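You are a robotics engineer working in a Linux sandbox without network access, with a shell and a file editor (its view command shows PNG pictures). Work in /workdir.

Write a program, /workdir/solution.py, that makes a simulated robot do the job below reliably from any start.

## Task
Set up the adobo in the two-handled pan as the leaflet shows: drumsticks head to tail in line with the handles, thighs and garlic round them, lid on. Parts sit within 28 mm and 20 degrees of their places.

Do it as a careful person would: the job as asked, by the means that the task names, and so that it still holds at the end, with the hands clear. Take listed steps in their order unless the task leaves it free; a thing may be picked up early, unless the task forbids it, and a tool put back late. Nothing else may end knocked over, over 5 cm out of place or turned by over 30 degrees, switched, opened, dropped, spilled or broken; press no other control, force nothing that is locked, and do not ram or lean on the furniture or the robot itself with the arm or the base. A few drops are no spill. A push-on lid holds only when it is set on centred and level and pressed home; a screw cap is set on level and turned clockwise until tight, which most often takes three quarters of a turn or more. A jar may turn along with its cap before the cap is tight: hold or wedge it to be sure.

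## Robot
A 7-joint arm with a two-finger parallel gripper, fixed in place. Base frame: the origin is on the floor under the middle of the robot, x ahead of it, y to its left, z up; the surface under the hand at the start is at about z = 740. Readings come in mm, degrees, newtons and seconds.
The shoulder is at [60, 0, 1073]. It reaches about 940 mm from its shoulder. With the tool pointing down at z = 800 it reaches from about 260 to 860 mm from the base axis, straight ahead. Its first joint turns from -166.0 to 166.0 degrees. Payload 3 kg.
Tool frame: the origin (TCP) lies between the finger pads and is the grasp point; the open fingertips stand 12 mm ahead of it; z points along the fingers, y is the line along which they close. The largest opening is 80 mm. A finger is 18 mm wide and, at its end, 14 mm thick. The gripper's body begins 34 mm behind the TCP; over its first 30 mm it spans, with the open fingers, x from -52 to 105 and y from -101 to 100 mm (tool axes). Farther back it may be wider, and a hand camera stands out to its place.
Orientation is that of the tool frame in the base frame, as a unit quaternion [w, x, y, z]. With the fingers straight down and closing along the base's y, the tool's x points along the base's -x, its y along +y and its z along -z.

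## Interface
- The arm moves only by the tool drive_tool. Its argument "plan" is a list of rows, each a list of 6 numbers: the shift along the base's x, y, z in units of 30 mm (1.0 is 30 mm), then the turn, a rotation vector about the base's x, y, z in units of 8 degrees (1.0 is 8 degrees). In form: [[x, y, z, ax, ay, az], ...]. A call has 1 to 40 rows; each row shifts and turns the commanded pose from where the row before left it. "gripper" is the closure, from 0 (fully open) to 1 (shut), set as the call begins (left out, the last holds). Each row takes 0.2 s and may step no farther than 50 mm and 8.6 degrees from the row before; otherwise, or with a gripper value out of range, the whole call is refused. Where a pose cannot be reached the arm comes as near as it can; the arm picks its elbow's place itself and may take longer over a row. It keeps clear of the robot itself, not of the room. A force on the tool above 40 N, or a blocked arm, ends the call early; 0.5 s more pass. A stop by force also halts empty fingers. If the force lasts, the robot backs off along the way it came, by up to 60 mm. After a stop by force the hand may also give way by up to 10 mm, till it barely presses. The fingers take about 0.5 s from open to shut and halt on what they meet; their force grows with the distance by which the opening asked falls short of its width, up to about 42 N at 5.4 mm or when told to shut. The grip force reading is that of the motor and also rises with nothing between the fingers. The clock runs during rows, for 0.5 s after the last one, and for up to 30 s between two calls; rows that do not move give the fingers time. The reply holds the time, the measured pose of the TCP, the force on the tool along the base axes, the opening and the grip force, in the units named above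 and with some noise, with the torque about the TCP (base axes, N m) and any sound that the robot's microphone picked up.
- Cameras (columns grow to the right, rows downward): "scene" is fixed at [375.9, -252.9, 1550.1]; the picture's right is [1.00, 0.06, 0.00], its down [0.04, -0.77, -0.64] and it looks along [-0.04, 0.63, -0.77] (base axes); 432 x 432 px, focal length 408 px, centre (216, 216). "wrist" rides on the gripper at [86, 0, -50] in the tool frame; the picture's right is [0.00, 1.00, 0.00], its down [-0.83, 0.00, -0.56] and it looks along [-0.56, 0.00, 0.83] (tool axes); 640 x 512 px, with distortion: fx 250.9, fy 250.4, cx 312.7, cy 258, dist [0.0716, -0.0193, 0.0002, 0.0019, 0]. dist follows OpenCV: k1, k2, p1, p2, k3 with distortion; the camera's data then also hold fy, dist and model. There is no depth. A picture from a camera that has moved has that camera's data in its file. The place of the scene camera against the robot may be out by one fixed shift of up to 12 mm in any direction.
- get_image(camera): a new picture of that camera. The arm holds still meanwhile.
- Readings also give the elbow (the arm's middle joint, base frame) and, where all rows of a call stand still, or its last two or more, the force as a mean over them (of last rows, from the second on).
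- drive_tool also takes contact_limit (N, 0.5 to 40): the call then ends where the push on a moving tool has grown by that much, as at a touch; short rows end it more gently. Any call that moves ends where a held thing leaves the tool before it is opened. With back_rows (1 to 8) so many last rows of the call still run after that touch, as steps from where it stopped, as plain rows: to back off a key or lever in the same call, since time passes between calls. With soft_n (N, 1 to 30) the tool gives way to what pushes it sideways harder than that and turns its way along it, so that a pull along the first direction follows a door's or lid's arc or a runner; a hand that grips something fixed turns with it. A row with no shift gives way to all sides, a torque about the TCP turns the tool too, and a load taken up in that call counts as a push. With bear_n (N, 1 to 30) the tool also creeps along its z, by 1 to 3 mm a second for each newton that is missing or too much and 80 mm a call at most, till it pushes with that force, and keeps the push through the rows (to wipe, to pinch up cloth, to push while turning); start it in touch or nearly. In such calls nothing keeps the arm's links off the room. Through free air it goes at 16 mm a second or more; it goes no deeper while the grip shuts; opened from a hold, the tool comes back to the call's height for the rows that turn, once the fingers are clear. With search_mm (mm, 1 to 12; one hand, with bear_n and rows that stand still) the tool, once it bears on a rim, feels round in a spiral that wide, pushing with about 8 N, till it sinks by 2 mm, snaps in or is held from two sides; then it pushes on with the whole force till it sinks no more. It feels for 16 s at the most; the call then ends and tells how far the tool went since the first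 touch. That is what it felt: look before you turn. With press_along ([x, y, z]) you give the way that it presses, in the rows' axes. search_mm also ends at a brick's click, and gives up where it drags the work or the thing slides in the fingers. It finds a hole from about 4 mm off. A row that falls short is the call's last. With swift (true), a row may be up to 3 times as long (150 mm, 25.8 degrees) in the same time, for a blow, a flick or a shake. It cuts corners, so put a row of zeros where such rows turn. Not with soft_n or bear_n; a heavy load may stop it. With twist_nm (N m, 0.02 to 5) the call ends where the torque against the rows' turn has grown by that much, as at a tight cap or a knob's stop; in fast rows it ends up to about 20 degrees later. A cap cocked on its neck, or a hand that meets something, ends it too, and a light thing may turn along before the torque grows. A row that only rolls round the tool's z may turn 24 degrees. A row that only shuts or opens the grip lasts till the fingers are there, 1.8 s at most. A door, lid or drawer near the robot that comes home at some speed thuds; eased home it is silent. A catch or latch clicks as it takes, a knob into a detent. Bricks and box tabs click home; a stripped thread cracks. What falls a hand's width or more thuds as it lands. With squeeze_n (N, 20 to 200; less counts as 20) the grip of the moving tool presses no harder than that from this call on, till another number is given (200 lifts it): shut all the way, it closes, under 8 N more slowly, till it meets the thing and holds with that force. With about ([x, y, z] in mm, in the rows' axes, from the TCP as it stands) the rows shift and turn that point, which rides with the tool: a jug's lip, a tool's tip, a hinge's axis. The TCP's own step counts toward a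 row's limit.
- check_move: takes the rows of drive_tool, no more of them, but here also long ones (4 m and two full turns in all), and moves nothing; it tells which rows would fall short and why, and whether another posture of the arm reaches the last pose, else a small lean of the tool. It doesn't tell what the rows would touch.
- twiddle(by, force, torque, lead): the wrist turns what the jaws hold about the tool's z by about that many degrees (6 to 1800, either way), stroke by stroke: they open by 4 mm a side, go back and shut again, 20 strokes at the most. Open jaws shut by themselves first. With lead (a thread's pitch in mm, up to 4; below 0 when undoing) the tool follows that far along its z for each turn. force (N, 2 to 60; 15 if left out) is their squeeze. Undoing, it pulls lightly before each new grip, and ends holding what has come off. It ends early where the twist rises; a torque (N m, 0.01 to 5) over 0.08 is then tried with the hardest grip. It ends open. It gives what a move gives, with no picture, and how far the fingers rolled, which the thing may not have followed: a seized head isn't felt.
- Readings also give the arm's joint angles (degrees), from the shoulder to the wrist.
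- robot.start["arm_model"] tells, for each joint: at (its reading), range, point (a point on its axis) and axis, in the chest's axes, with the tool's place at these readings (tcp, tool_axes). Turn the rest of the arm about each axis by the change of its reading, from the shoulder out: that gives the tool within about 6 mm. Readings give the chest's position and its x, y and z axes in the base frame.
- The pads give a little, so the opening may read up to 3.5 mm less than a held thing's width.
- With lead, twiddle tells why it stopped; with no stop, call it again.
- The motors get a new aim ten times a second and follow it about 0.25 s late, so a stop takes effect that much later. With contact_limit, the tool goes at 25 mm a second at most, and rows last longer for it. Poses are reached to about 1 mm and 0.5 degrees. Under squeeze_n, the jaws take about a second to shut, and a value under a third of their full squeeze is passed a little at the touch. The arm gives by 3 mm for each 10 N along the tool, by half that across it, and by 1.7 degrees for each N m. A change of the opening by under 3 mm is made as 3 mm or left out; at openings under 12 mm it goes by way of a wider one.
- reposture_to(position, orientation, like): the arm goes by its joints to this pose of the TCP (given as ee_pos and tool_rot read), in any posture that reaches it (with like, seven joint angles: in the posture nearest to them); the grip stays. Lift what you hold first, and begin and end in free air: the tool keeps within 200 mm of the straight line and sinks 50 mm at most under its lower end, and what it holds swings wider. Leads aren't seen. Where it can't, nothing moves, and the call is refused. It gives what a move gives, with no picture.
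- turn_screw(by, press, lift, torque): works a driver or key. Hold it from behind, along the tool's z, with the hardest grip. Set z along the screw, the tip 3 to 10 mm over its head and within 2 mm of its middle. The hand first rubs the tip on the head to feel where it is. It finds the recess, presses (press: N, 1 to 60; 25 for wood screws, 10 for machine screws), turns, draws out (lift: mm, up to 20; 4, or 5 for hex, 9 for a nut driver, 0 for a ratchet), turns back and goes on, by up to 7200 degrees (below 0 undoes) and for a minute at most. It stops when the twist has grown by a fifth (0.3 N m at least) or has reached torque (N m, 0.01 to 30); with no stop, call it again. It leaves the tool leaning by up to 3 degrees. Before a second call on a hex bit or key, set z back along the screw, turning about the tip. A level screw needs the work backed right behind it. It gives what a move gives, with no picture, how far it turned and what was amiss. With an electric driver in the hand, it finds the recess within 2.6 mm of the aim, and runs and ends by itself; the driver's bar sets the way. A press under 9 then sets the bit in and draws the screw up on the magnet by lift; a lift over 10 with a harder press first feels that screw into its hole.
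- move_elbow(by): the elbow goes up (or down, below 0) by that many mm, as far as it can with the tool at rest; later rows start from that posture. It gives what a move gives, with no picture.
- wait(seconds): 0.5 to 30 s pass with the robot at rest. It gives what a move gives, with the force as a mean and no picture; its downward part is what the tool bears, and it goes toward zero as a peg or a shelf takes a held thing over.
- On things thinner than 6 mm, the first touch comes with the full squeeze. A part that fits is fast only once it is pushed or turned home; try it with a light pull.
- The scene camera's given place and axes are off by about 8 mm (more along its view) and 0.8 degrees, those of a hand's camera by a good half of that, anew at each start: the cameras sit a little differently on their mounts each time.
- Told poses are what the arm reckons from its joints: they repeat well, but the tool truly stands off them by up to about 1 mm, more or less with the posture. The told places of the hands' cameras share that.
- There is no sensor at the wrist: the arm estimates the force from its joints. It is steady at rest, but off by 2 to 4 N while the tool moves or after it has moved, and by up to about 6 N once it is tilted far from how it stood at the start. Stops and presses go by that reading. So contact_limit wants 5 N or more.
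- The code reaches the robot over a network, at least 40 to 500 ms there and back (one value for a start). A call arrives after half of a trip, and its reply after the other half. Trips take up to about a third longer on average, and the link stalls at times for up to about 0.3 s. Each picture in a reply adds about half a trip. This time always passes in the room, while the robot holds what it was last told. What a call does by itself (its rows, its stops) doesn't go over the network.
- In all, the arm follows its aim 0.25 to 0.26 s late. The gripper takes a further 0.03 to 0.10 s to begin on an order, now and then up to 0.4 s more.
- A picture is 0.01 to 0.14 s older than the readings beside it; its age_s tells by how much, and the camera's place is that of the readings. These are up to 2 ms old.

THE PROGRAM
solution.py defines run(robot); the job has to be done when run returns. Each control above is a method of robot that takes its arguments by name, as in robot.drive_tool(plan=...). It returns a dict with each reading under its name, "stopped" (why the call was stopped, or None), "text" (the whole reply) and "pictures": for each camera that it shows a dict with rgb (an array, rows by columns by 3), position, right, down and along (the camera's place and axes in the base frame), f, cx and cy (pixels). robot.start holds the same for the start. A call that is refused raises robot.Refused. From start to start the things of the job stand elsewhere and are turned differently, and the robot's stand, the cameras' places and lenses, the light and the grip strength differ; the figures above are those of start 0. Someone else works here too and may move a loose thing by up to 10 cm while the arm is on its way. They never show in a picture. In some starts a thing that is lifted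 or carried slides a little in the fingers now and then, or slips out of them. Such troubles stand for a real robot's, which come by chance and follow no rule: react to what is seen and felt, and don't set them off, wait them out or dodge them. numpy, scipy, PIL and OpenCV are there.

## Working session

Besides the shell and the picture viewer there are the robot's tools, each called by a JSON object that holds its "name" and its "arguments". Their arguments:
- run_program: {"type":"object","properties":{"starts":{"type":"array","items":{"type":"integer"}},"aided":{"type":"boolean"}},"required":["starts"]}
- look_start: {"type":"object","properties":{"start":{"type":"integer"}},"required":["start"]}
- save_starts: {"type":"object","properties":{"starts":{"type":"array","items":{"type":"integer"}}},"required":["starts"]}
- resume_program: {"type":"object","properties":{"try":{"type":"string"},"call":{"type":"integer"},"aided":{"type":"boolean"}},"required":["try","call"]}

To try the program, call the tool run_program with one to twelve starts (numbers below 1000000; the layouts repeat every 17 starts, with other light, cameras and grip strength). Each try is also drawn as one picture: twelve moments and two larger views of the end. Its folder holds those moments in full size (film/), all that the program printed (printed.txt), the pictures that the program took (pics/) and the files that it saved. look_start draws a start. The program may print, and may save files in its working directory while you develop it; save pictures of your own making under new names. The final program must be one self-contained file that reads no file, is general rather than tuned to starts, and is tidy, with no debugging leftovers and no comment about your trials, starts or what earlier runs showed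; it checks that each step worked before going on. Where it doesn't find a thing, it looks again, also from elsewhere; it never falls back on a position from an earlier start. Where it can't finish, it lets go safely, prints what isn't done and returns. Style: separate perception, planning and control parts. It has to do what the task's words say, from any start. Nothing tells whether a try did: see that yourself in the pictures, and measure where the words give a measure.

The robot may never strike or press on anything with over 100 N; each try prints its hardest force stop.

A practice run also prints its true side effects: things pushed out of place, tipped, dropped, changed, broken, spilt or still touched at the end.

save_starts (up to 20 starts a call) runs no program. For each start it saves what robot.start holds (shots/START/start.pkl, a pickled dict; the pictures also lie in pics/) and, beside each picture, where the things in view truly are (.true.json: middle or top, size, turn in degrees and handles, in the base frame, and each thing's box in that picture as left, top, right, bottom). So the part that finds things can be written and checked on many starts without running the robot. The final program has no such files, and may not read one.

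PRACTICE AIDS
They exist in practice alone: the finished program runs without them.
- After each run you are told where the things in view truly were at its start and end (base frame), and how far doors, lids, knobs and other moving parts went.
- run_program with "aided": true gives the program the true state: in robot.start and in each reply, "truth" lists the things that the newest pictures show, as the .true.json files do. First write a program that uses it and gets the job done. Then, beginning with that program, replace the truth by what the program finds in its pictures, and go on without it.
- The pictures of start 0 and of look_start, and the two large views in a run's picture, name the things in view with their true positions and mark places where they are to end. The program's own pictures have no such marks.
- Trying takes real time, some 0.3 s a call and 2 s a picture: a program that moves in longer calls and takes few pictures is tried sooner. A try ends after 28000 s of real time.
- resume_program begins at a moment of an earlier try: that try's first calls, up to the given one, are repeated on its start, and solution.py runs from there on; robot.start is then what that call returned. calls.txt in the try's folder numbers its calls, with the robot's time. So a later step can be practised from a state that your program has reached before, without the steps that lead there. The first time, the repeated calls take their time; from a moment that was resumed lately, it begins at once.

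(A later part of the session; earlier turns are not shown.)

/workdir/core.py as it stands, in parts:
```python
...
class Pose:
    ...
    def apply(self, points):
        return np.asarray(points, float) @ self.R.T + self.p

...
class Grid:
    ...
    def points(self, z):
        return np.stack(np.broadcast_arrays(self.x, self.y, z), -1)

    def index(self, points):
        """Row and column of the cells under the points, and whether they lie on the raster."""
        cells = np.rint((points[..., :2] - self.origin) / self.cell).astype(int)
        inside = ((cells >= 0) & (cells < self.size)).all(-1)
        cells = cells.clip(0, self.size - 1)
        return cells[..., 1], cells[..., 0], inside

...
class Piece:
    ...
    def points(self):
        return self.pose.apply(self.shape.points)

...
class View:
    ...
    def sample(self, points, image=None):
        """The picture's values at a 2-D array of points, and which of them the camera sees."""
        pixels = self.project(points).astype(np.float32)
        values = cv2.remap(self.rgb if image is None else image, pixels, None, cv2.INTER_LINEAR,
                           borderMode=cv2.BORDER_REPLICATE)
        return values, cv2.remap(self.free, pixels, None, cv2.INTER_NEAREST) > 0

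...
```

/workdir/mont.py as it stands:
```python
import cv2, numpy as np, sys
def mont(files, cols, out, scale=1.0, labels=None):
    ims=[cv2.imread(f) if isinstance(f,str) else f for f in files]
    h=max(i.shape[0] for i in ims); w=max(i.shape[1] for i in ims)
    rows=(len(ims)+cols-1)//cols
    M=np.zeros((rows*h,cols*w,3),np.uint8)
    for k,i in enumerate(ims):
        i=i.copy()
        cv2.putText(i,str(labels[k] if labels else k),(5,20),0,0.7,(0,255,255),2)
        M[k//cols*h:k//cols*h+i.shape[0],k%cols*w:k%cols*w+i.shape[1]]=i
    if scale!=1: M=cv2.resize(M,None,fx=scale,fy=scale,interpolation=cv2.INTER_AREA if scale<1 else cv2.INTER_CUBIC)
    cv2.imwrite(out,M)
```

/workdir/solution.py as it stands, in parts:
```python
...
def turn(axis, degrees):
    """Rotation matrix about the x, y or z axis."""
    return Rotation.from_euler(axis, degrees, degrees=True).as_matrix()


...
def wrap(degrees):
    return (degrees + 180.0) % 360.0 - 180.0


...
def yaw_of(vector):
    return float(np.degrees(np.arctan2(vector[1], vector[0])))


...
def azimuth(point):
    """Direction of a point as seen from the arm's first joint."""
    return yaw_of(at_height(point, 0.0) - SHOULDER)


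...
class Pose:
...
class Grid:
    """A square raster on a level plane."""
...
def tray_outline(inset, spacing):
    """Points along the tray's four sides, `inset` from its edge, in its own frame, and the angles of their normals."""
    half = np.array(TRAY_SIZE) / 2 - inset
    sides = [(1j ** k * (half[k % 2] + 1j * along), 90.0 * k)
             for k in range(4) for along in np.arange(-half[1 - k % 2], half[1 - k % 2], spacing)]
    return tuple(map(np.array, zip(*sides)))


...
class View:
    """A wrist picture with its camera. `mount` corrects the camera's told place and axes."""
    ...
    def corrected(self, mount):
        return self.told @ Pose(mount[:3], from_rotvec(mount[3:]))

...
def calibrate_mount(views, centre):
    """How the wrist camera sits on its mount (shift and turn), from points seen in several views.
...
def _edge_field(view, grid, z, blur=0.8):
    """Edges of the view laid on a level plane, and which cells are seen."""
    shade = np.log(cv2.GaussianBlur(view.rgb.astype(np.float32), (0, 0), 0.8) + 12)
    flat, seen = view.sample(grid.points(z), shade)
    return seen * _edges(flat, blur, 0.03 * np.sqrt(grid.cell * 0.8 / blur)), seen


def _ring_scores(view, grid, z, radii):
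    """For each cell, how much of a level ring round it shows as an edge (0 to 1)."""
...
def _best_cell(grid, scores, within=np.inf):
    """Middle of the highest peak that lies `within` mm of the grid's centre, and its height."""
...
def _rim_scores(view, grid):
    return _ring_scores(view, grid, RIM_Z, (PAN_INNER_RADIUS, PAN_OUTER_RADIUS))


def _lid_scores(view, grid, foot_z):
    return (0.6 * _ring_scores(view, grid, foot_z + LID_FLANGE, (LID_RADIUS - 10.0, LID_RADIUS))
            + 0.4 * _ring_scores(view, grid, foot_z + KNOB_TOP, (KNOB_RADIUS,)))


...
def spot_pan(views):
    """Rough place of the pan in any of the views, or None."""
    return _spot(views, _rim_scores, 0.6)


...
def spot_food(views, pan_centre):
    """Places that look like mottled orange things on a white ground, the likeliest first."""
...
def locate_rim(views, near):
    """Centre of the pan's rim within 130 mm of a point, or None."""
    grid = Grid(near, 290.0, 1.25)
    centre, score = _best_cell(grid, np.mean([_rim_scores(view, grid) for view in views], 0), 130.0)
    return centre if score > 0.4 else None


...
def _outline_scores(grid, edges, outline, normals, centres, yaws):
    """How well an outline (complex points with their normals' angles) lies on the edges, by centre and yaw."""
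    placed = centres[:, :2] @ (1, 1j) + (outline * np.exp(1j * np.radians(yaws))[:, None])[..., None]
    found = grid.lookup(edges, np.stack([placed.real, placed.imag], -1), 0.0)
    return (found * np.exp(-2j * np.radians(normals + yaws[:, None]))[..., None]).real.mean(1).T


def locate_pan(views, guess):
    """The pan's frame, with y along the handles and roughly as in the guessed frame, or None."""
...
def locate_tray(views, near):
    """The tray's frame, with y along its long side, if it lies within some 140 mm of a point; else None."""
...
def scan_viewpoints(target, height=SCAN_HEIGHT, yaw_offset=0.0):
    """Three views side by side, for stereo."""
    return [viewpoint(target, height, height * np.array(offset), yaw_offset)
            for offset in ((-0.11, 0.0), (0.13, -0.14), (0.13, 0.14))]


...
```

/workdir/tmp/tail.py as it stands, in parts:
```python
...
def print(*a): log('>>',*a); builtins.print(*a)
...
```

View /workdir/runs/022_start112/film.png

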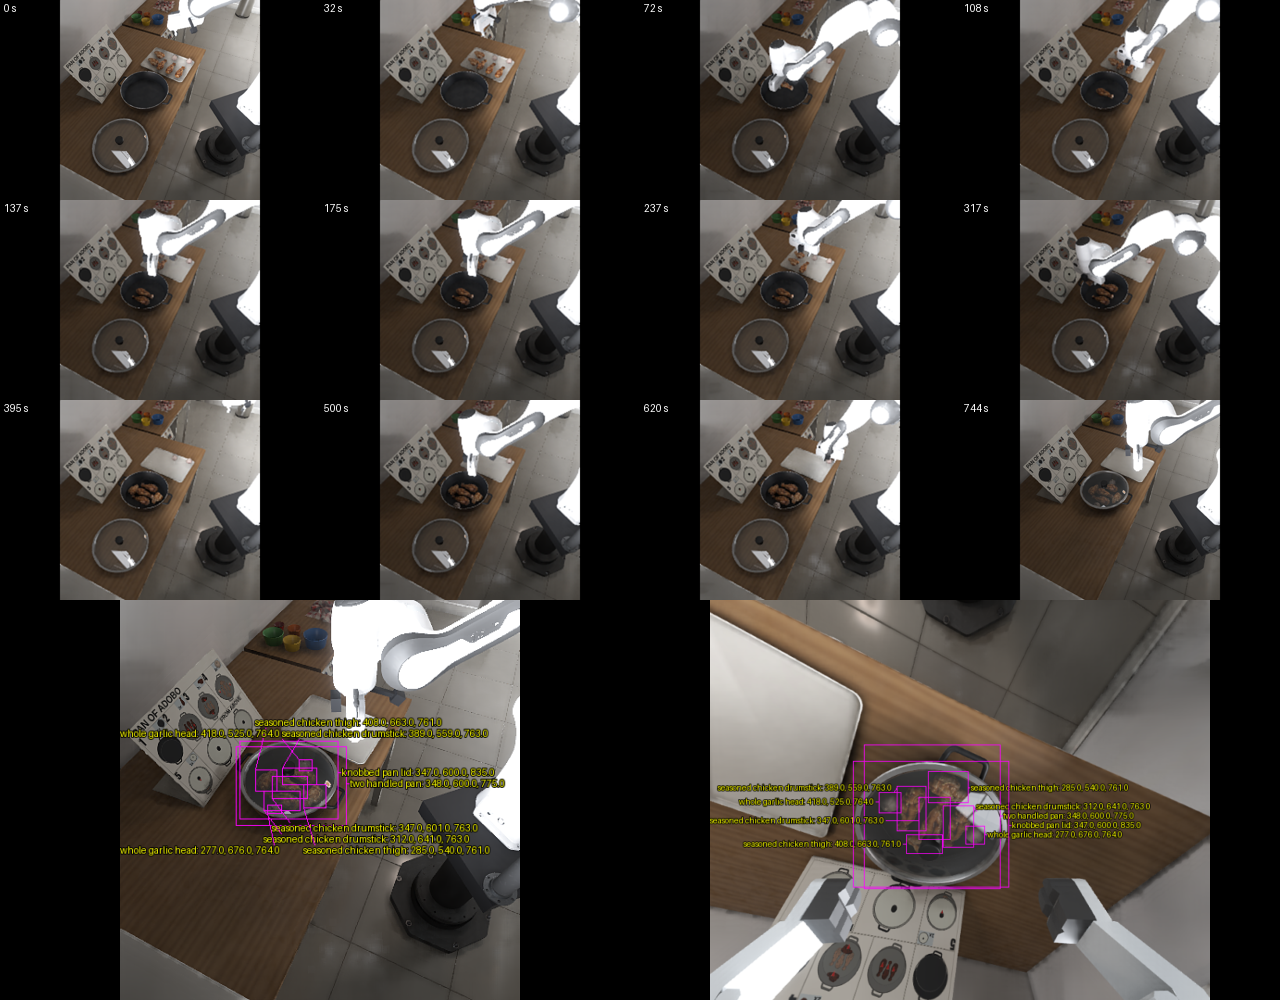

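```bash
cd /workdir; cat runs/022_start112/pics/074_wrist.json; echo; python3 - <<'EOF'
from mont import mont
d='runs/022_start112/pics/'
ks=(46,48,50,74,76,78,198,200,202)
mont([d+'%03d_wrist.png'%k for k in ks],3,'tmp/m112.png',0.8,labels=ks)
EOF
grep -n "def picture" -A10 solution.py; grep -n "def viewpoint" -A45 solution.py
```

```text
{"position": [281.8, 465.8, 1060.1], "right": [-0.901, 0.4339, 0.005], "down": [0.3835, 0.7905, 0.4775], "along": [0.2032, 0.4321, -0.8786], "f": 250.9, "cx": 312.7, "cy": 258.0, "fy": 250.4, "dist": [0.0716, -0.0193, 0.0002, 0.0019, 0], "model": "radial", "age_s": 0.102}
1619:    def picture(self):
1620-        picture = self.robot.get_image(camera="wrist")["pictures"]["wrist"]
1621-        return View(picture, self.pose, self.opening, self.mount)
1622-
1623-    def is_at(self, goal, within=5.0):
1624-        here = self.pose
1625-        return np.linalg.norm(here.p - goal.p) < within and np.linalg.norm(to_rotvec(here.R @ goal.R.T)) < 3.0
1626-
1627-    def move(self, goal, stride=35.0, **options):
1628-        """Goes straight to the pose, or round the base if that is far. Tells whether it got there."""
1629-        rows = self._rows_to(goal, stride) + [[0.0] * 6]
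1086:def viewpoint(target, height=310.0, offset=(0.0, 0.0), yaw_offset=0.0, slant=0.0):
1087-    """Tool pose that shows the target in the part of the picture that the fingers leave free.
1088-    The camera stands `height` over the floor of the pan and `offset` ahead of and beside its usual
1089-    place; `yaw_offset` and `slant` swing it round the target."""
1090-    bearing, reach = azimuth(target), level_distance(target, SHOULDER)
1091-    stand = float(np.clip(reach, 370.0, 550.0))
1092-    lean = from_rotvec(-np.degrees(np.arctan2(reach - stand, height)) * heading(bearing + 90))
1093-    axes = lean @ hand_axes(bearing + yaw_offset, slant - 26.0)
1094-    camera = (SHOULDER + (stand + offset[0]) * heading(bearing) + offset[1] * heading(bearing + 90)
1095-              - height * np.tan(np.radians(slant)) * heading(bearing + yaw_offset))
1096-    return Pose(at_height(camera, FLOOR_Z + height) - axes @ CAMERA_IN_TOOL, axes)
1097-
1098-
1099-def scan_viewpoints(target, height=SCAN_HEIGHT, yaw_offset=0.0):
1100-    """Three views side by side, for stereo."""
1101-    return [viewpoint(target, height, height * np.array(offset), yaw_offset)
1102-            for offset in ((-0.11, 0.0), (0.13, -0.14), (0.13, 0.14))]
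1103-
1104-
1105-def calibration_viewpoints(target):
1106-    """Views of one spot that differ in turn and tilt, as the camera's calibration needs."""
1107-    target = SHOULDER + min(level_distance(target, SHOULDER), 600.0) * heading(azimuth(target))
1108-    return [viewpoint(target, 260.0, (-20.0, 0.0), yaw_offset, 24.0) for yaw_offset in (80.0, -60.0)]
1109-
1110-
1111-def wrist_angles(pose):
1112-    """How far the wrist is from the shoulder, and how far it is bent from the line of the forearm."""
1113-    upper_arm, forearm, fingers = 326.6, 392.7, pose.R[:, 2]
1114-    flange = pose.p - 207.0 * fingers - (SHOULDER + SHOULDER_Z * UP)
1115-    outward = flange - (flange @ fingers) * fingers
1116-    wrist = flange - 88.0 * outward / np.linalg.norm(outward)
1117-    span = np.linalg.norm(wrist)
1118-    fold = np.arccos(np.clip((forearm ** 2 + span ** 2 - upper_arm ** 2) / (2 * forearm * span), -1, 1))
1119-    forearm_lean = 77.9 + np.degrees(np.arcsin(wrist[2] / span) - fold)
1120-    finger_lean = np.degrees(np.arctan2(fingers @ heading(yaw_of(wrist)), -fingers[2]))
1121-    return span, forearm_lean - finger_lean
1122-
1123-
1124-def in_reach(pose):
1125-    """Whether the arm gets there with its wrist clear of its stops and of the stretched pose."""
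1126-    span, bend = wrist_angles(pose)
1127-    least_bend = -12.0 if pose.R[2, 2] < -0.999 else 12.0
1128-    return span < 706.0 and bend > least_bend and abs(wrist_twist(hand_angles(pose)[0], pose.p)) < 145.0
1129-
1130-
1131-def search_places(scene, last_seen):
```

View /workdir/tmp/m112.png

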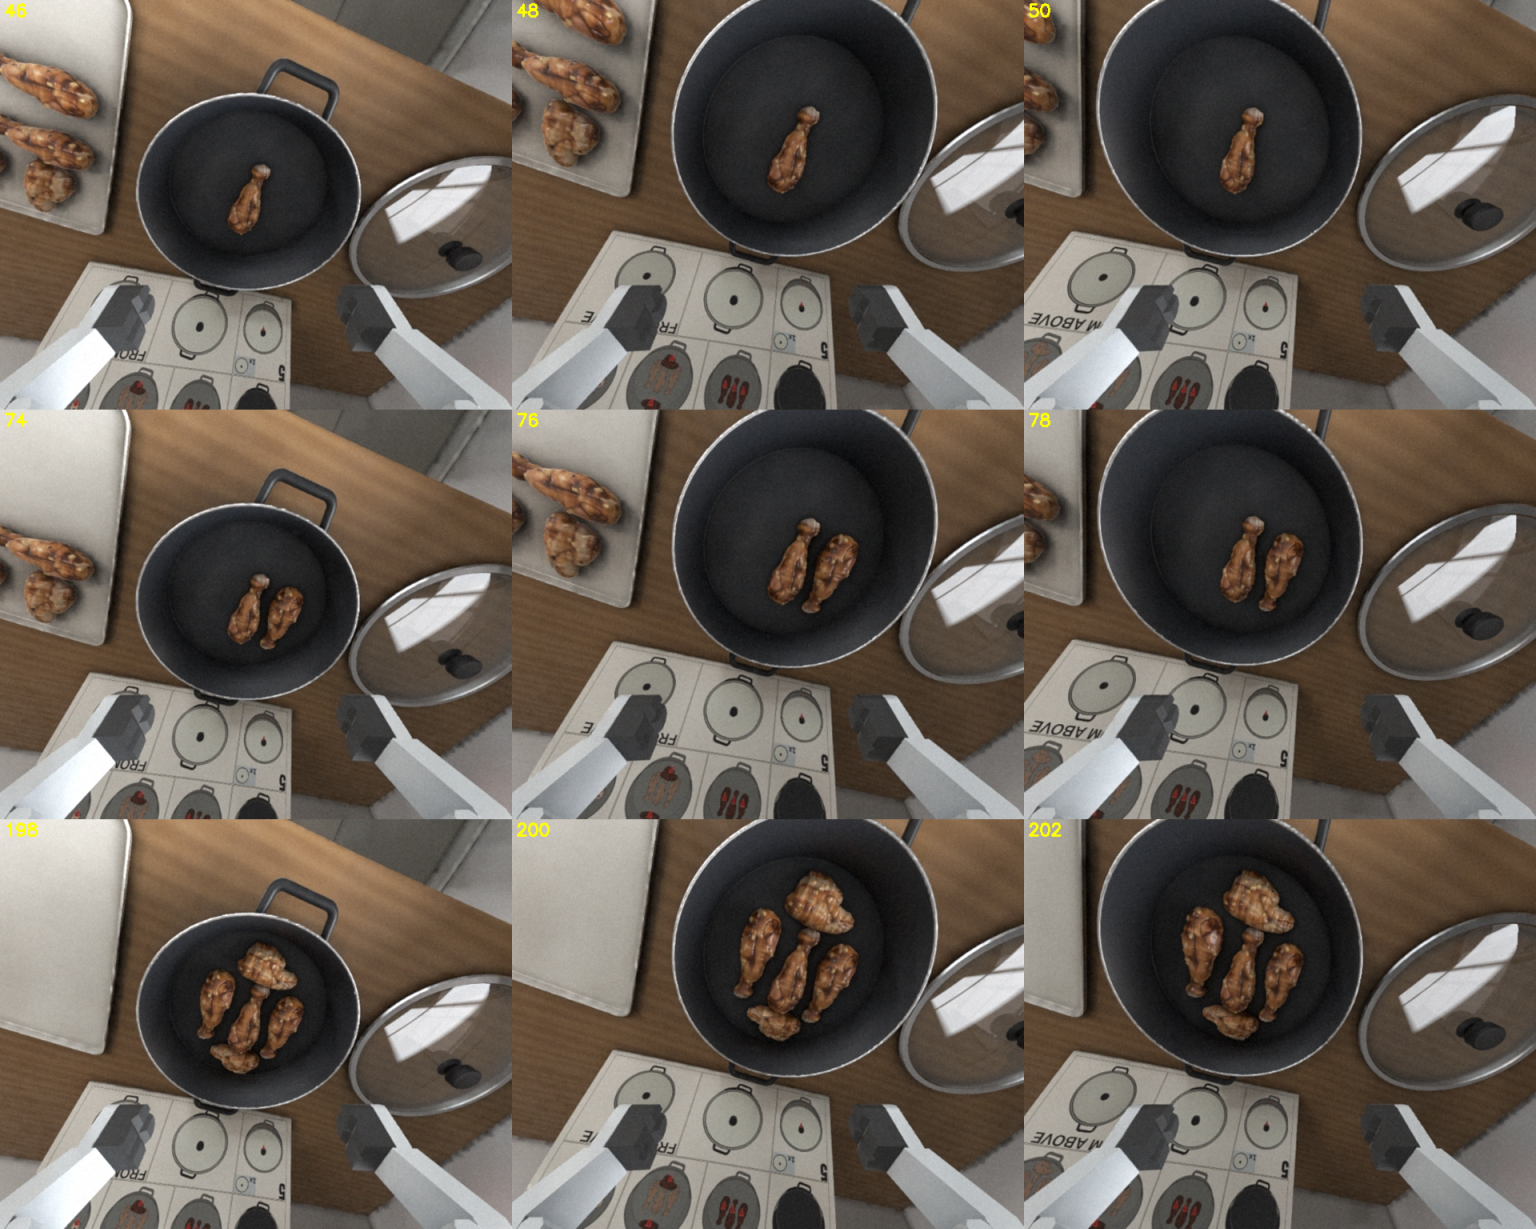

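```bash
cd /workdir; nproc; cat > t_pan.py <<'EOF'
"""Offline: margins of the cookware finders on the pictures of finished tries."""
import sys, glob, json, os, pickle, importlib.util
import numpy as np, cv2
from multiprocessing import Pool
cv2.setNumThreads(1)
import solution as S
CAM = np.column_stack([[0,1,0],[-0.83,0,-0.56],[-0.56,0,0.83]]).astype(float)
from scipy.spatial.transform import Rotation
CAM = Rotation.from_matrix(CAM).as_matrix()
def load(d):
    out=[]
    for f in sorted(glob.glob(d+'/pics/*_wrist.png'))[1:]:
        j=json.load(open(f[:-4]+'.json')); j['rgb']=cv2.imread(f)[...,::-1]
        ax=Rotation.from_matrix(np.column_stack([j['right'],j['down'],j['along']])).as_matrix()
        R=ax@CAM.T
        tool=S.Pose(np.array(j['position'])-R@S.CAMERA_IN_TOOL,R)
        v=S.View(j,tool,80.0,np.zeros(6)); v.k=int(os.path.basename(f)[:3]); out.append(v)
    return out
def prepared(d):
    vs=load(d)
    centre=S.spot_pan(vs[:3]); places=S.spot_food(vs[:3],centre)
    mount=S.calibrate_mount(vs[3:9],places[0])
    for v in vs: v.camera=v.corrected(mount)
    pan=S.locate_pan(vs[3:4],S.Pose(centre,S.turn('z',S.azimuth(centre)-90)))
    want=S.scan_viewpoints(pan.p)
    scans=[vs[i:i+3] for i in range(9,len(vs)-2) if all(np.linalg.norm(vs[i+k].tool.p-want[k].p)<15 for k in range(3))]
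    return vs,pan,scans,places[0]
def margins(views,guess,norm):
    grid=S.Grid(guess.p,290.0,1.25)
    centre,rim=S._best_cell(grid,np.mean([S._rim_scores(v,grid) for v in views],0),130.0)
    bar=[(x,S.HANDLE_REACH-5+e,90.0) for x in range(-28,29,4) for e in (-5,5)]
    legs=[(s*37.5+e,y,0.0) for s in (-1,1) for y in range(156,171,3) for e in (-5,5)]
    x,y,n=np.array(bar+legs).T
    yaws=S.yaw_of(guess.R[:,0])+np.arange(-90,90,0.5)
    grid=S.Grid(centre,200.0,1.25)
    edges,seen=map(sum,zip(*(S._edge_field(v,grid,S.HANDLE_Z) for v in views)))
    res=[]
    for e in (edges/len(views),edges/np.maximum(seen,1)):
        sc=S._outline_scores(grid,e,np.r_[x+1j*y,-x-1j*y],np.r_[n,n],centre[None],yaws)[0]
        sc=S.ndimage.gaussian_filter1d(sc,2.0,mode='wrap')
        riv=sc[np.abs(S.wrap(2*(yaws-yaws[sc.argmax()])))>70]
        res+=[sc.max()-riv.max(),yaws[sc.argmax()]-S.yaw_of(guess.R[:,0])]
    return [rim]+res
def job(d):
    vs,pan,scans,place=prepared(d)
    first=margins(vs[3:4],pan,0)
    M=np.array([margins(s,pan,0) for s in scans[:-1]])
    g=S.Grid(S.SHOULDER,1080.0,3.0)
    sp=S._best_cell(g,np.max([S._rim_scores(v,g) for v in vs[:3]],0))[1]
    sl=S._best_cell(g,np.max([S._lid_scores(v,g,S.TABLE_Z) for v in vs[:3]],0))[1]
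    g=S.Grid(pan.p,290.0,1.25)
    on=S._best_cell(g,np.mean([S._lid_scores(v,g,S.SEATED_FOOT_Z) for v in scans[-1]],0),130.0)[1]
    off=max(S._best_cell(g,np.mean([S._lid_scores(v,g,S.SEATED_FOOT_Z) for v in s],0),130.0)[1] for s in scans[-3:-1])
    return '%s spot pan %.2f lid %.2f | first rim %.2f hand %.2f | n%2d rim>=%.2f old %.3f..%.3f dyaw %.1f new %.3f..%.3f dyaw %.1f | lid on %.2f off %.2f'%(
        d[-8:],sp,sl,first[0],first[1],len(M),M[:,0].min(),M[:,1].min(),M[:,1].max(),abs(M[:,2]).max(),M[:,3].min(),M[:,3].max(),abs(M[:,4]).max(),on,off)
if __name__=='__main__':
    ds=sorted(glob.glob('runs/021_*')+glob.glob('runs/022_*'))
    with Pool(4) as p:
        for r in p.imap(job,ds): print(r,flush=True)
EOF
OMP_NUM_THREADS=1 OPENBLAS_NUM_THREADS=1 timeout 560 python3 t_pan.py
```

```text
2
start100 spot pan 0.95 lid 0.69 | first rim 0.97 hand 0.72 | n 7 rim>=0.96 old 0.398..0.414 dyaw 0.0 new 0.671..0.687 dyaw 0.0 | lid on 0.79 off 0.36
_start89 spot pan 0.95 lid 0.82 | first rim 0.96 hand 0.72 | n 7 rim>=0.95 old 0.502..0.534 dyaw 0.0 new 0.702..0.716 dyaw 0.0 | lid on 0.79 off 0.43
_start90 spot pan 0.94 lid 0.79 | first rim 0.96 hand 0.66 | n 7 rim>=0.95 old 0.405..0.417 dyaw 0.0 new 0.647..0.662 dyaw 0.0 | lid on 0.74 off 0.37
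_start91 spot pan 0.92 lid 0.72 | first rim 0.95 hand 0.75 | n 7 rim>=0.94 old 0.490..0.516 dyaw 0.0 new 0.754..0.779 dyaw 0.0 | lid on 0.77 off 0.41
_start92 spot pan 0.94 lid 0.81 | first rim 0.96 hand 0.65 | n 7 rim>=0.94 old 0.375..0.385 dyaw 0.0 new 0.654..0.671 dyaw 0.0 | lid on 0.75 off 0.37
_start93 spot pan 0.95 lid 0.81 | first rim 0.97 hand 0.78 | n 7 rim>=0.94 old 0.526..0.541 dyaw 0.5 new 0.799..0.817 dyaw 0.5 | lid on 0.78 off 0.44
_start94 spot pan 0.95 lid 0.80 | first rim 0.96 hand 0.54 | n 7 rim>=0.95 old 0.277..0.308 dyaw 0.0 new 0.497..0.527 dyaw 0.0 | lid on 0.80 off 0.37
_start95 spot pan 0.95 lid 0.80 | first rim 0.96 hand 0.33 | n 7 rim>=0.94 old 0.164..0.186 dyaw 0.0 new 0.359..0.374 dyaw 0.0 | lid on 0.79 off 0.42
_start96 spot pan 0.95 lid 0.79 | first rim 0.95 hand 0.76 | n 7 rim>=0.94 old 0.520..0.543 dyaw 0.0 new 0.690..0.717 dyaw 0.0 | lid on 0.76 off 0.40
_start97 spot pan 0.94 lid 0.81 | first rim 0.95 hand 0.78 | n 7 rim>=0.92 old 0.501..0.520 dyaw 0.0 new 0.752..0.781 dyaw 0.0 | lid on 0.79 off 0.43
_start98 spot pan 0.95 lid 0.82 | first rim 0.95 hand 0.61 | n 7 rim>=0.92 old 0.394..0.412 dyaw 0.0 new 0.654..0.671 dyaw 0.0 | lid on 0.69 off 0.41
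_start99 spot pan 0.92 lid 0.83 | first rim 0.94 hand 0.69 | n 9 rim>=0.94 old 0.343..0.467 dyaw 0.5 new 0.627..0.759 dyaw 0.5 | lid on 0.79 off 0.34
start101 spot pan 0.94 lid 0.75 | first rim 0.95 hand 0.58 | n 7 rim>=0.94 old 0.241..0.272 dyaw 0.0 new 0.507..0.535 dyaw 0.0 | lid on 0.78 off 0.37
start102 spot pan 0.94 lid 0.82 | first rim 0.95 hand 0.78 | n 7 rim>=0.94 old 0.489..0.510 dyaw 0.5 new 0.779..0.802 dyaw 0.0 | lid on 0.72 off 0.43
start103 spot pan 0.94 lid 0.80 | first rim 0.95 hand 0.69 | n 7 rim>=0.93 old 0.414..0.436 dyaw 0.0 new 0.692..0.721 dyaw 0.0 | lid on 0.70 off 0.37
start104 spot pan 0.94 lid 0.84 | first rim 0.97 hand 0.80 | n 7 rim>=0.95 old 0.529..0.545 dyaw 0.0 new 0.732..0.744 dyaw 0.0 | lid on 0.73 off 0.43
start105 spot pan 0.95 lid 0.82 | first rim 0.95 hand 0.73 | n 7 rim>=0.92 old 0.572..0.593 dyaw 0.0 new 0.684..0.700 dyaw 0.0 | lid on 0.66 off 0.39
start106 spot pan 0.95 lid 0.83 | first rim 0.96 hand 0.69 | n 7 rim>=0.95 old 0.512..0.530 dyaw 0.0 new 0.697..0.721 dyaw 0.0 | lid on 0.74 off 0.43
start107 spot pan 0.94 lid 0.74 | first rim 0.97 hand 0.67 | n 7 rim>=0.95 old 0.427..0.442 dyaw 0.0 new 0.686..0.700 dyaw 0.5 | lid on 0.79 off 0.39
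start108 spot pan 0.94 lid 0.82 | first rim 0.95 hand 0.75 | n 7 rim>=0.91 old 0.482..0.498 dyaw 0.0 new 0.744..0.762 dyaw 0.0 | lid on 0.67 off 0.44
start109 spot pan 0.93 lid 0.78 | first rim 0.95 hand 0.68 | n 7 rim>=0.93 old 0.397..0.410 dyaw 0.0 new 0.666..0.686 dyaw 0.5 | lid on 0.82 off 0.38
start110 spot pan 0.94 lid 0.85 | first rim 0.95 hand 0.67 | n 7 rim>=0.93 old 0.454..0.491 dyaw 0.0 new 0.712..0.746 dyaw 0.0 | lid on 0.72 off 0.43
start111 spot pan 0.94 lid 0.79 | first rim 0.96 hand 0.53 | n 7 rim>=0.94 old 0.263..0.283 dyaw 0.0 new 0.506..0.528 dyaw 0.0 | lid on 0.75 off 0.35
start112 spot pan 0.93 lid 0.73 | first rim 0.95 hand 0.24 | n17 rim>=0.93 old 0.043..0.125 dyaw 0.0 new 0.231..0.347 dyaw 0.5 | lid on 0.67 off 0.46
```

```bash
cd /workdir; cat > t_pan2.py <<'EOF'
from t_pan import *
from mont import mont
ims=[]
for d in ('runs/022_start112','runs/021_start95','runs/022_start111'):
    vs,pan,scans,place=prepared(d)
    grid=S.Grid(pan.p,220.0,1.0)
    bar=[(x,S.HANDLE_REACH-5+e,90.0) for x in range(-28,29,4) for e in (-5,5)]
    legs=[(s*37.5+e,y,0.0) for s in (-1,1) for y in range(156,171,3) for e in (-5,5)]
    x,y,n=np.array(bar+legs).T
    for v in [vs[3]]+scans[1]:
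        flat,seen=v.sample(grid.points(S.HANDLE_Z))
        im=np.ascontiguousarray((flat*seen[...,None])[...,::-1]*1.5).clip(0,255).astype(np.uint8)
        P=pan.apply(np.column_stack([np.r_[x,-x],np.r_[y,-y],0*np.r_[x,x]]))
        r,c,_=grid.index(P); im[r,c]=(0,255,0)
        ims.append(im)
    yaws=S.yaw_of(pan.R[:,0])+np.arange(-90,90,5.)
    grid=S.Grid(pan.p,200.0,1.25)
    edges,seen=map(sum,zip(*(S._edge_field(v,grid,S.HANDLE_Z) for v in scans[1])))
    for sgn in (1,-1):
        print(d,sgn,np.round(S._outline_scores(grid,edges/np.maximum(seen,1),sgn*(x+1j*y),n,pan.p[None],yaws)[0],2).tolist())
mont(ims,4,'tmp/h.png',0.9)
EOF
python3 t_pan2.py
```

```text
runs/022_start112 1 [0.26, 0.23, 0.18, 0.07, 0.01, -0.09, -0.15, -0.2, -0.2, -0.18, -0.16, -0.21, -0.17, -0.1, -0.13, -0.09, -0.08, -0.03, 0.21, 0.04, -0.04, -0.01, 0.01, 0.03, -0.02, -0.07, -0.11, -0.09, -0.11, -0.11, -0.09, -0.13, -0.15, -0.16, -0.16, -0.12]
runs/022_start112 -1 [-0.02, 0.07, 0.15, 0.15, 0.05, -0.05, -0.14, -0.13, -0.07, -0.06, -0.06, -0.04, -0.02, -0.01, -0.06, 0.05, 0.16, 0.48, 0.8, 0.32, 0.11, 0.04, -0.04, 0.05, 0.04, 0.0, 0.03, -0.0, -0.04, -0.04, -0.01, 0.07, 0.19, 0.26, 0.29, 0.32]
runs/021_start95 1 [0.18, 0.13, 0.03, -0.02, -0.06, -0.11, -0.11, -0.14, -0.15, -0.15, -0.17, -0.15, -0.12, -0.07, -0.18, -0.17, -0.08, -0.02, 0.38, 0.09, -0.01, -0.1, -0.07, -0.01, -0.04, -0.1, -0.14, -0.14, -0.16, -0.17, -0.18, -0.2, -0.2, -0.25, -0.24, -0.13]
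runs/021_start95 -1 [0.05, 0.23, 0.28, 0.16, 0.06, -0.04, -0.1, -0.08, -0.04, -0.06, -0.03, -0.02, 0.01, -0.03, -0.08, 0.04, 0.14, 0.42, 0.83, 0.25, 0.1, 0.07, -0.04, 0.06, 0.03, -0.04, -0.05, -0.05, -0.05, -0.06, -0.06, -0.02, 0.02, 0.09, 0.14, 0.17]
runs/022_start111 1 [-0.03, -0.04, -0.03, -0.01, 0.03, 0.02, -0.07, -0.14, -0.13, -0.11, -0.11, -0.1, -0.08, -0.07, -0.16, -0.13, -0.06, 0.1, 0.59, 0.24, -0.04, -0.11, -0.18, -0.08, -0.07, -0.13, -0.13, -0.17, -0.18, -0.17, -0.16, -0.19, -0.17, -0.11, 0.05, 0.19]
runs/022_start111 -1 [0.16, 0.19, 0.1, -0.05, -0.1, -0.1, -0.09, -0.09, -0.1, -0.11, -0.08, -0.06, -0.04, -0.03, -0.1, -0.0, 0.12, 0.4, 0.88, 0.35, 0.15, 0.08, -0.05, 0.09, 0.02, -0.05, -0.03, -0.03, -0.06, -0.06, -0.04, 0.01, 0.06, 0.12, 0.1, 0.1]
```

View /workdir/tmp/h.png

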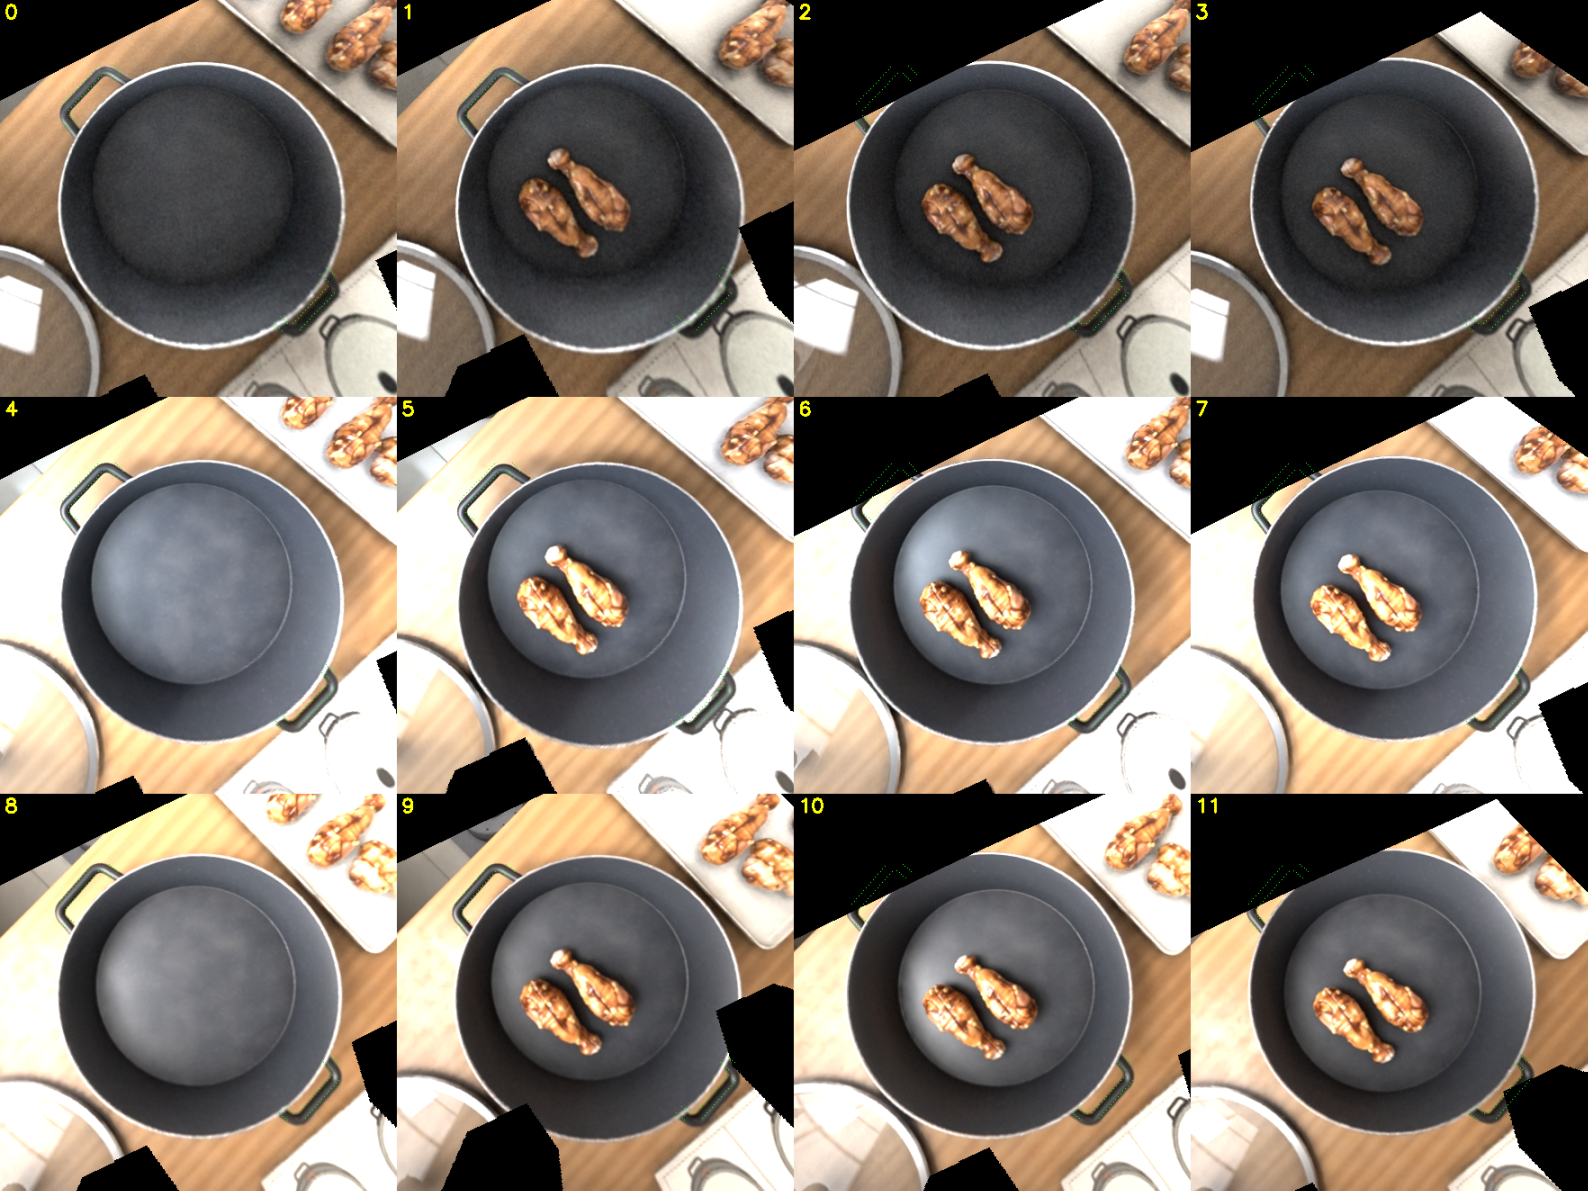

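```bash
cd /workdir; grep -n "^SCAN_HEIGHT\|^SURVEY_BEARINGS" solution.py; sed -n 1131,1160p solution.py; cat > t_pan3.py <<'EOF'
from t_pan import *
bar=[(x,S.HANDLE_REACH-5+e,90.0) for x in range(-28,29,4) for e in (-5,5)]
legs=[(s*37.5+e,y,0.0) for s in (-1,1) for y in range(156,171,3) for e in (-5,5)]
x,y,n=np.array(bar+legs).T
def curves(views,pan):
    centre=S.locate_rim(views,pan.p)
    yaws=S.yaw_of(pan.R[:,0])+np.arange(-90,270,0.5)
    grid=S.Grid(centre,200.0,1.25)
    edges,seen=map(sum,zip(*(S._edge_field(v,grid,S.HANDLE_Z) for v in views)))
    return S._outline_scores(grid,edges/np.maximum(seen,1),x+1j*y,n,centre[None],yaws)[0]
def job(d):
    vs,pan,scans,place=prepared(d)
    C=np.array([curves(s,pan) for s in [vs[3:4]]+scans[:-1][:8]])
    # lid on the table: the two looks before the last scan; tray
    lid=[]
    for v in vs[-5:-3]:
        g=S.Grid(v.tool.p,290.0,1.25); lid.append(S._best_cell(g,S._lid_scores(v,g,S.TABLE_Z),160.0)[1])
    g=S.Grid(pan.p,290.0,1.25)
    knob=[S._best_cell(g,np.mean([S._ring_scores(v,g,S.SEATED_FOOT_Z+S.KNOB_TOP,(S.KNOB_RADIUS,)) for v in s],0),6.0)[1] for s in scans[-2:]]
    lidc=[S._best_cell(g,np.mean([S._lid_scores(v,g,S.SEATED_FOOT_Z) for v in s],0),6.0)[1] for s in scans[-2:]]
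    views=vs[6:9]; grid=S.Grid(place,360.0,1.25); t=S.locate_tray(views,place)
    edges,seen=map(sum,zip(*(S._edge_field(v,grid,S.TRAY_RIM_Z,1.0) for v in views)))
    tray=S._outline_scores(grid,edges/np.maximum(seen,1),*S.tray_outline(0.0,24.0),t.p[None],np.array([S.yaw_of(t.R[:,0])]))[0,0]
    return d,C,lid,knob,lidc,tray
if __name__=='__main__':
    ds=sorted(glob.glob('runs/021_*')+glob.glob('runs/022_*'))
    with Pool(2) as p: R=p.map(job,ds)
    pickle.dump(R,open('tmp/pan_curves.pkl','wb'))
    for d,C,lid,knob,lidc,tray in R:
        C=S.ndimage.gaussian_filter1d(C,2.0,axis=1,mode='wrap').reshape(len(C),2,-1)
        far=np.abs(np.arange(-90,90,.5))>35
        out=[]
        for name,sc in (('mean',C.mean(1)),('max',C.max(1)),('mix',0.75*C.max(1)+0.25*C.min(1))):
            out.append('%s %.2f (rival %.2f, yaw %.1f)'%(name,(sc.max(1)-sc[:,far].max(1)).min(),sc[:,far].max(),np.abs(sc.argmax(1)*.5-90).max()))
        print(d[-8:],' '.join(out),'| lid %.2f %.2f knob off/on %.2f %.2f lid off/on %.2f %.2f tray %.2f'%(*lid,*knob,*lidc,tray))
EOF
OMP_NUM_THREADS=1 OPENBLAS_NUM_THREADS=1 timeout 570 python3 t_pan3.py
```

```text
1078:SURVEY_BEARINGS = ((-10.0, 35.0, 80.0), (120.0, 58.0, 12.0, -50.0, -90.0))
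1079:SCAN_HEIGHT = 315.0
def search_places(scene, last_seen):
    """Yields scans in which to look for a lost piece, as (place, height, turn of the camera): first the
    tray and the pan, then these once more from elsewhere, then the table round them."""
    def nearest_first(scans):
        return sorted(scans, key=lambda scan: level_distance(scan[0], last_seen))

    centres = (scene.tray.p, scene.pan.p)
    yield from nearest_first((centre, SCAN_HEIGHT, 0.0) for centre in centres)
    yield from nearest_first([(scene.tray.apply((0.0, y, 0.0)), 260.0, 0.0) for y in (-85.0, 85.0)]
                             + [(scene.pan.p, SCAN_HEIGHT, 50.0)])
    seen = list(centres)
    ring = [(centre + 270.0 * heading(azimuth(centre) + angle), SCAN_HEIGHT, 0.0)
            for centre in centres for angle in range(30, 360, 60)]
    for scan in nearest_first(ring):
        unseen = all(level_distance(scan[0], place) > 170.0 for place in seen)
        if unseen and 250.0 < level_distance(scan[0], SHOULDER) < 880.0:
            seen.append(scan[0])
            yield scan


# ======================================================================================
# Planning: how to take a piece and how to let it go
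# ======================================================================================

FINGER_HALF_WIDTH = 9.0
FINGER_TIP = 12.0
RELEASE_GAP = 3.5                   # each finger moves this far off a piece to let it go
CLEAR_Z = RIM_Z + 12.0              # nothing that the hand passes over is higher
BODY_CORNERS = np.array([(x, side * y, z) for side in (-1, 1) for x, y, z in (
    (-22, 101, -34), (22, 101, -34), (-32, 101, -64), (32, 101, -64), (-32, 101, -95), (32, 101, -95),
start100 mean 0.67 (rival 0.05, yaw 0.0) max 0.63 (rival 0.24, yaw 0.5) mix 0.65 (rival 0.15, yaw 0.0) | lid 0.87 0.81 knob off/on 0.05 0.76 lid off/on 0.35 0.79 tray 0.87
_start89 mean 0.70 (rival 0.03, yaw 0.0) max 0.66 (rival 0.16, yaw 0.0) mix 0.69 (rival 0.09, yaw 0.0) | lid 0.85 0.86 knob off/on 0.20 0.68 lid off/on 0.42 0.79 tray 0.86
_start90 mean 0.65 (rival 0.11, yaw 0.0) max 0.52 (rival 0.35, yaw 0.5) mix 0.59 (rival 0.23, yaw 0.5) | lid 0.85 0.73 knob off/on 0.07 0.78 lid off/on 0.34 0.74 tray 0.87
_start91 mean 0.75 (rival 0.03, yaw 0.0) max 0.66 (rival 0.14, yaw 0.5) mix 0.71 (rival 0.08, yaw 0.5) | lid 0.77 0.70 knob off/on 0.17 0.77 lid off/on 0.41 0.77 tray 0.87
_start92 mean 0.65 (rival -0.00, yaw 0.0) max 0.70 (rival 0.18, yaw 0.5) mix 0.67 (rival 0.09, yaw 0.5) | lid 0.83 0.68 knob off/on 0.00 0.81 lid off/on 0.35 0.75 tray 0.88
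_start93 mean 0.78 (rival 0.00, yaw 0.5) max 0.70 (rival 0.12, yaw 0.5) mix 0.74 (rival 0.06, yaw 0.5) | lid 0.88 0.84 knob off/on 0.16 0.77 lid off/on 0.40 0.78 tray 0.87
_start94 mean 0.50 (rival 0.19, yaw 0.0) max 0.53 (rival 0.34, yaw 0.5) mix 0.54 (rival 0.26, yaw 0.5) | lid 0.85 0.77 knob off/on 0.02 0.78 lid off/on 0.35 0.80 tray 0.87
_start95 mean 0.33 (rival 0.20, yaw 0.0) max 0.50 (rival 0.30, yaw 0.5) mix 0.43 (rival 0.24, yaw 0.5) | lid 0.83 0.69 knob off/on 0.11 0.82 lid off/on 0.40 0.79 tray 0.85
_start96 mean 0.69 (rival -0.01, yaw 0.0) max 0.62 (rival 0.11, yaw 0.5) mix 0.66 (rival 0.04, yaw 0.0) | lid 0.77 0.67 knob off/on 0.19 0.85 lid off/on 0.40 0.76 tray 0.87
_start97 mean 0.75 (rival 0.01, yaw 0.0) max 0.69 (rival 0.09, yaw 0.0) mix 0.73 (rival 0.04, yaw 0.0) | lid 0.81 0.74 knob off/on 0.19 0.82 lid off/on 0.40 0.79 tray 0.86
_start98 mean 0.61 (rival 0.13, yaw 0.0) max 0.42 (rival 0.37, yaw 0.0) mix 0.51 (rival 0.25, yaw 0.0) | lid 0.80 0.66 knob off/on 0.17 0.75 lid off/on 0.39 0.69 tray 0.87
_start99 mean 0.63 (rival 0.10, yaw 0.5) max 0.52 (rival 0.33, yaw 0.5) mix 0.57 (rival 0.21, yaw 0.5) | lid 0.87 0.83 knob off/on 0.06 0.72 lid off/on 0.32 0.79 tray 0.86
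start101 mean 0.51 (rival 0.13, yaw 0.0) max 0.54 (rival 0.25, yaw 0.5) mix 0.52 (rival 0.19, yaw 0.0) | lid 0.82 0.74 knob off/on 0.02 0.79 lid off/on 0.36 0.78 tray 0.87
start102 mean 0.78 (rival -0.00, yaw 0.0) max 0.69 (rival 0.10, yaw 0.0) mix 0.73 (rival 0.04, yaw 0.0) | lid 0.76 0.65 knob off/on 0.22 0.73 lid off/on 0.42 0.72 tray 0.86
start103 mean 0.69 (rival 0.07, yaw 0.0) max 0.55 (rival 0.28, yaw 0.5) mix 0.62 (rival 0.17, yaw 0.5) | lid 0.82 0.67 knob off/on 0.13 0.79 lid off/on 0.36 0.70 tray 0.87
start104 mean 0.73 (rival 0.00, yaw 0.0) max 0.65 (rival 0.11, yaw 0.0) mix 0.70 (rival 0.06, yaw 0.0) | lid 0.88 0.81 knob off/on 0.22 0.69 lid off/on 0.43 0.73 tray 0.86
start105 mean 0.68 (rival 0.02, yaw 0.0) max 0.61 (rival 0.19, yaw 0.0) mix 0.65 (rival 0.10, yaw 0.0) | lid 0.83 0.69 knob off/on 0.15 0.76 lid off/on 0.39 0.66 tray 0.86
start106 mean 0.69 (rival 0.03, yaw 0.0) max 0.66 (rival 0.11, yaw 0.0) mix 0.68 (rival 0.07, yaw 0.0) | lid 0.87 0.80 knob off/on 0.19 0.68 lid off/on 0.43 0.74 tray 0.86
start107 mean 0.67 (rival 0.10, yaw 0.5) max 0.52 (rival 0.35, yaw 0.5) mix 0.60 (rival 0.23, yaw 0.5) | lid 0.85 0.78 knob off/on 0.09 0.81 lid off/on 0.35 0.79 tray 0.87
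start108 mean 0.74 (rival -0.01, yaw 0.0) max 0.61 (rival 0.14, yaw 0.5) mix 0.68 (rival 0.06, yaw 0.0) | lid 0.81 0.66 knob off/on 0.17 0.75 lid off/on 0.41 0.67 tray 0.87
start109 mean 0.67 (rival 0.03, yaw 0.5) max 0.64 (rival 0.21, yaw 1.0) mix 0.66 (rival 0.12, yaw 0.5) | lid 0.81 0.81 knob off/on 0.04 0.77 lid off/on 0.35 0.82 tray 0.87
start110 mean 0.67 (rival 0.01, yaw 0.0) max 0.67 (rival 0.07, yaw 0.0) mix 0.67 (rival 0.02, yaw 0.0) | lid 0.86 0.74 knob off/on 0.14 0.75 lid off/on 0.43 0.72 tray 0.88
start111 mean 0.51 (rival 0.19, yaw 0.0) max 0.53 (rival 0.35, yaw 0.5) mix 0.53 (rival 0.26, yaw 0.0) | lid 0.81 0.73 knob off/on 0.00 0.81 lid off/on 0.33 0.75 tray 0.87
start112 mean 0.24 (rival 0.26, yaw 0.5) max 0.34 (rival 0.50, yaw 0.5) mix 0.33 (rival 0.34, yaw 0.5) | lid 0.69 0.60 knob off/on 0.18 0.58 lid off/on 0.46 0.67 tray 0.85
```

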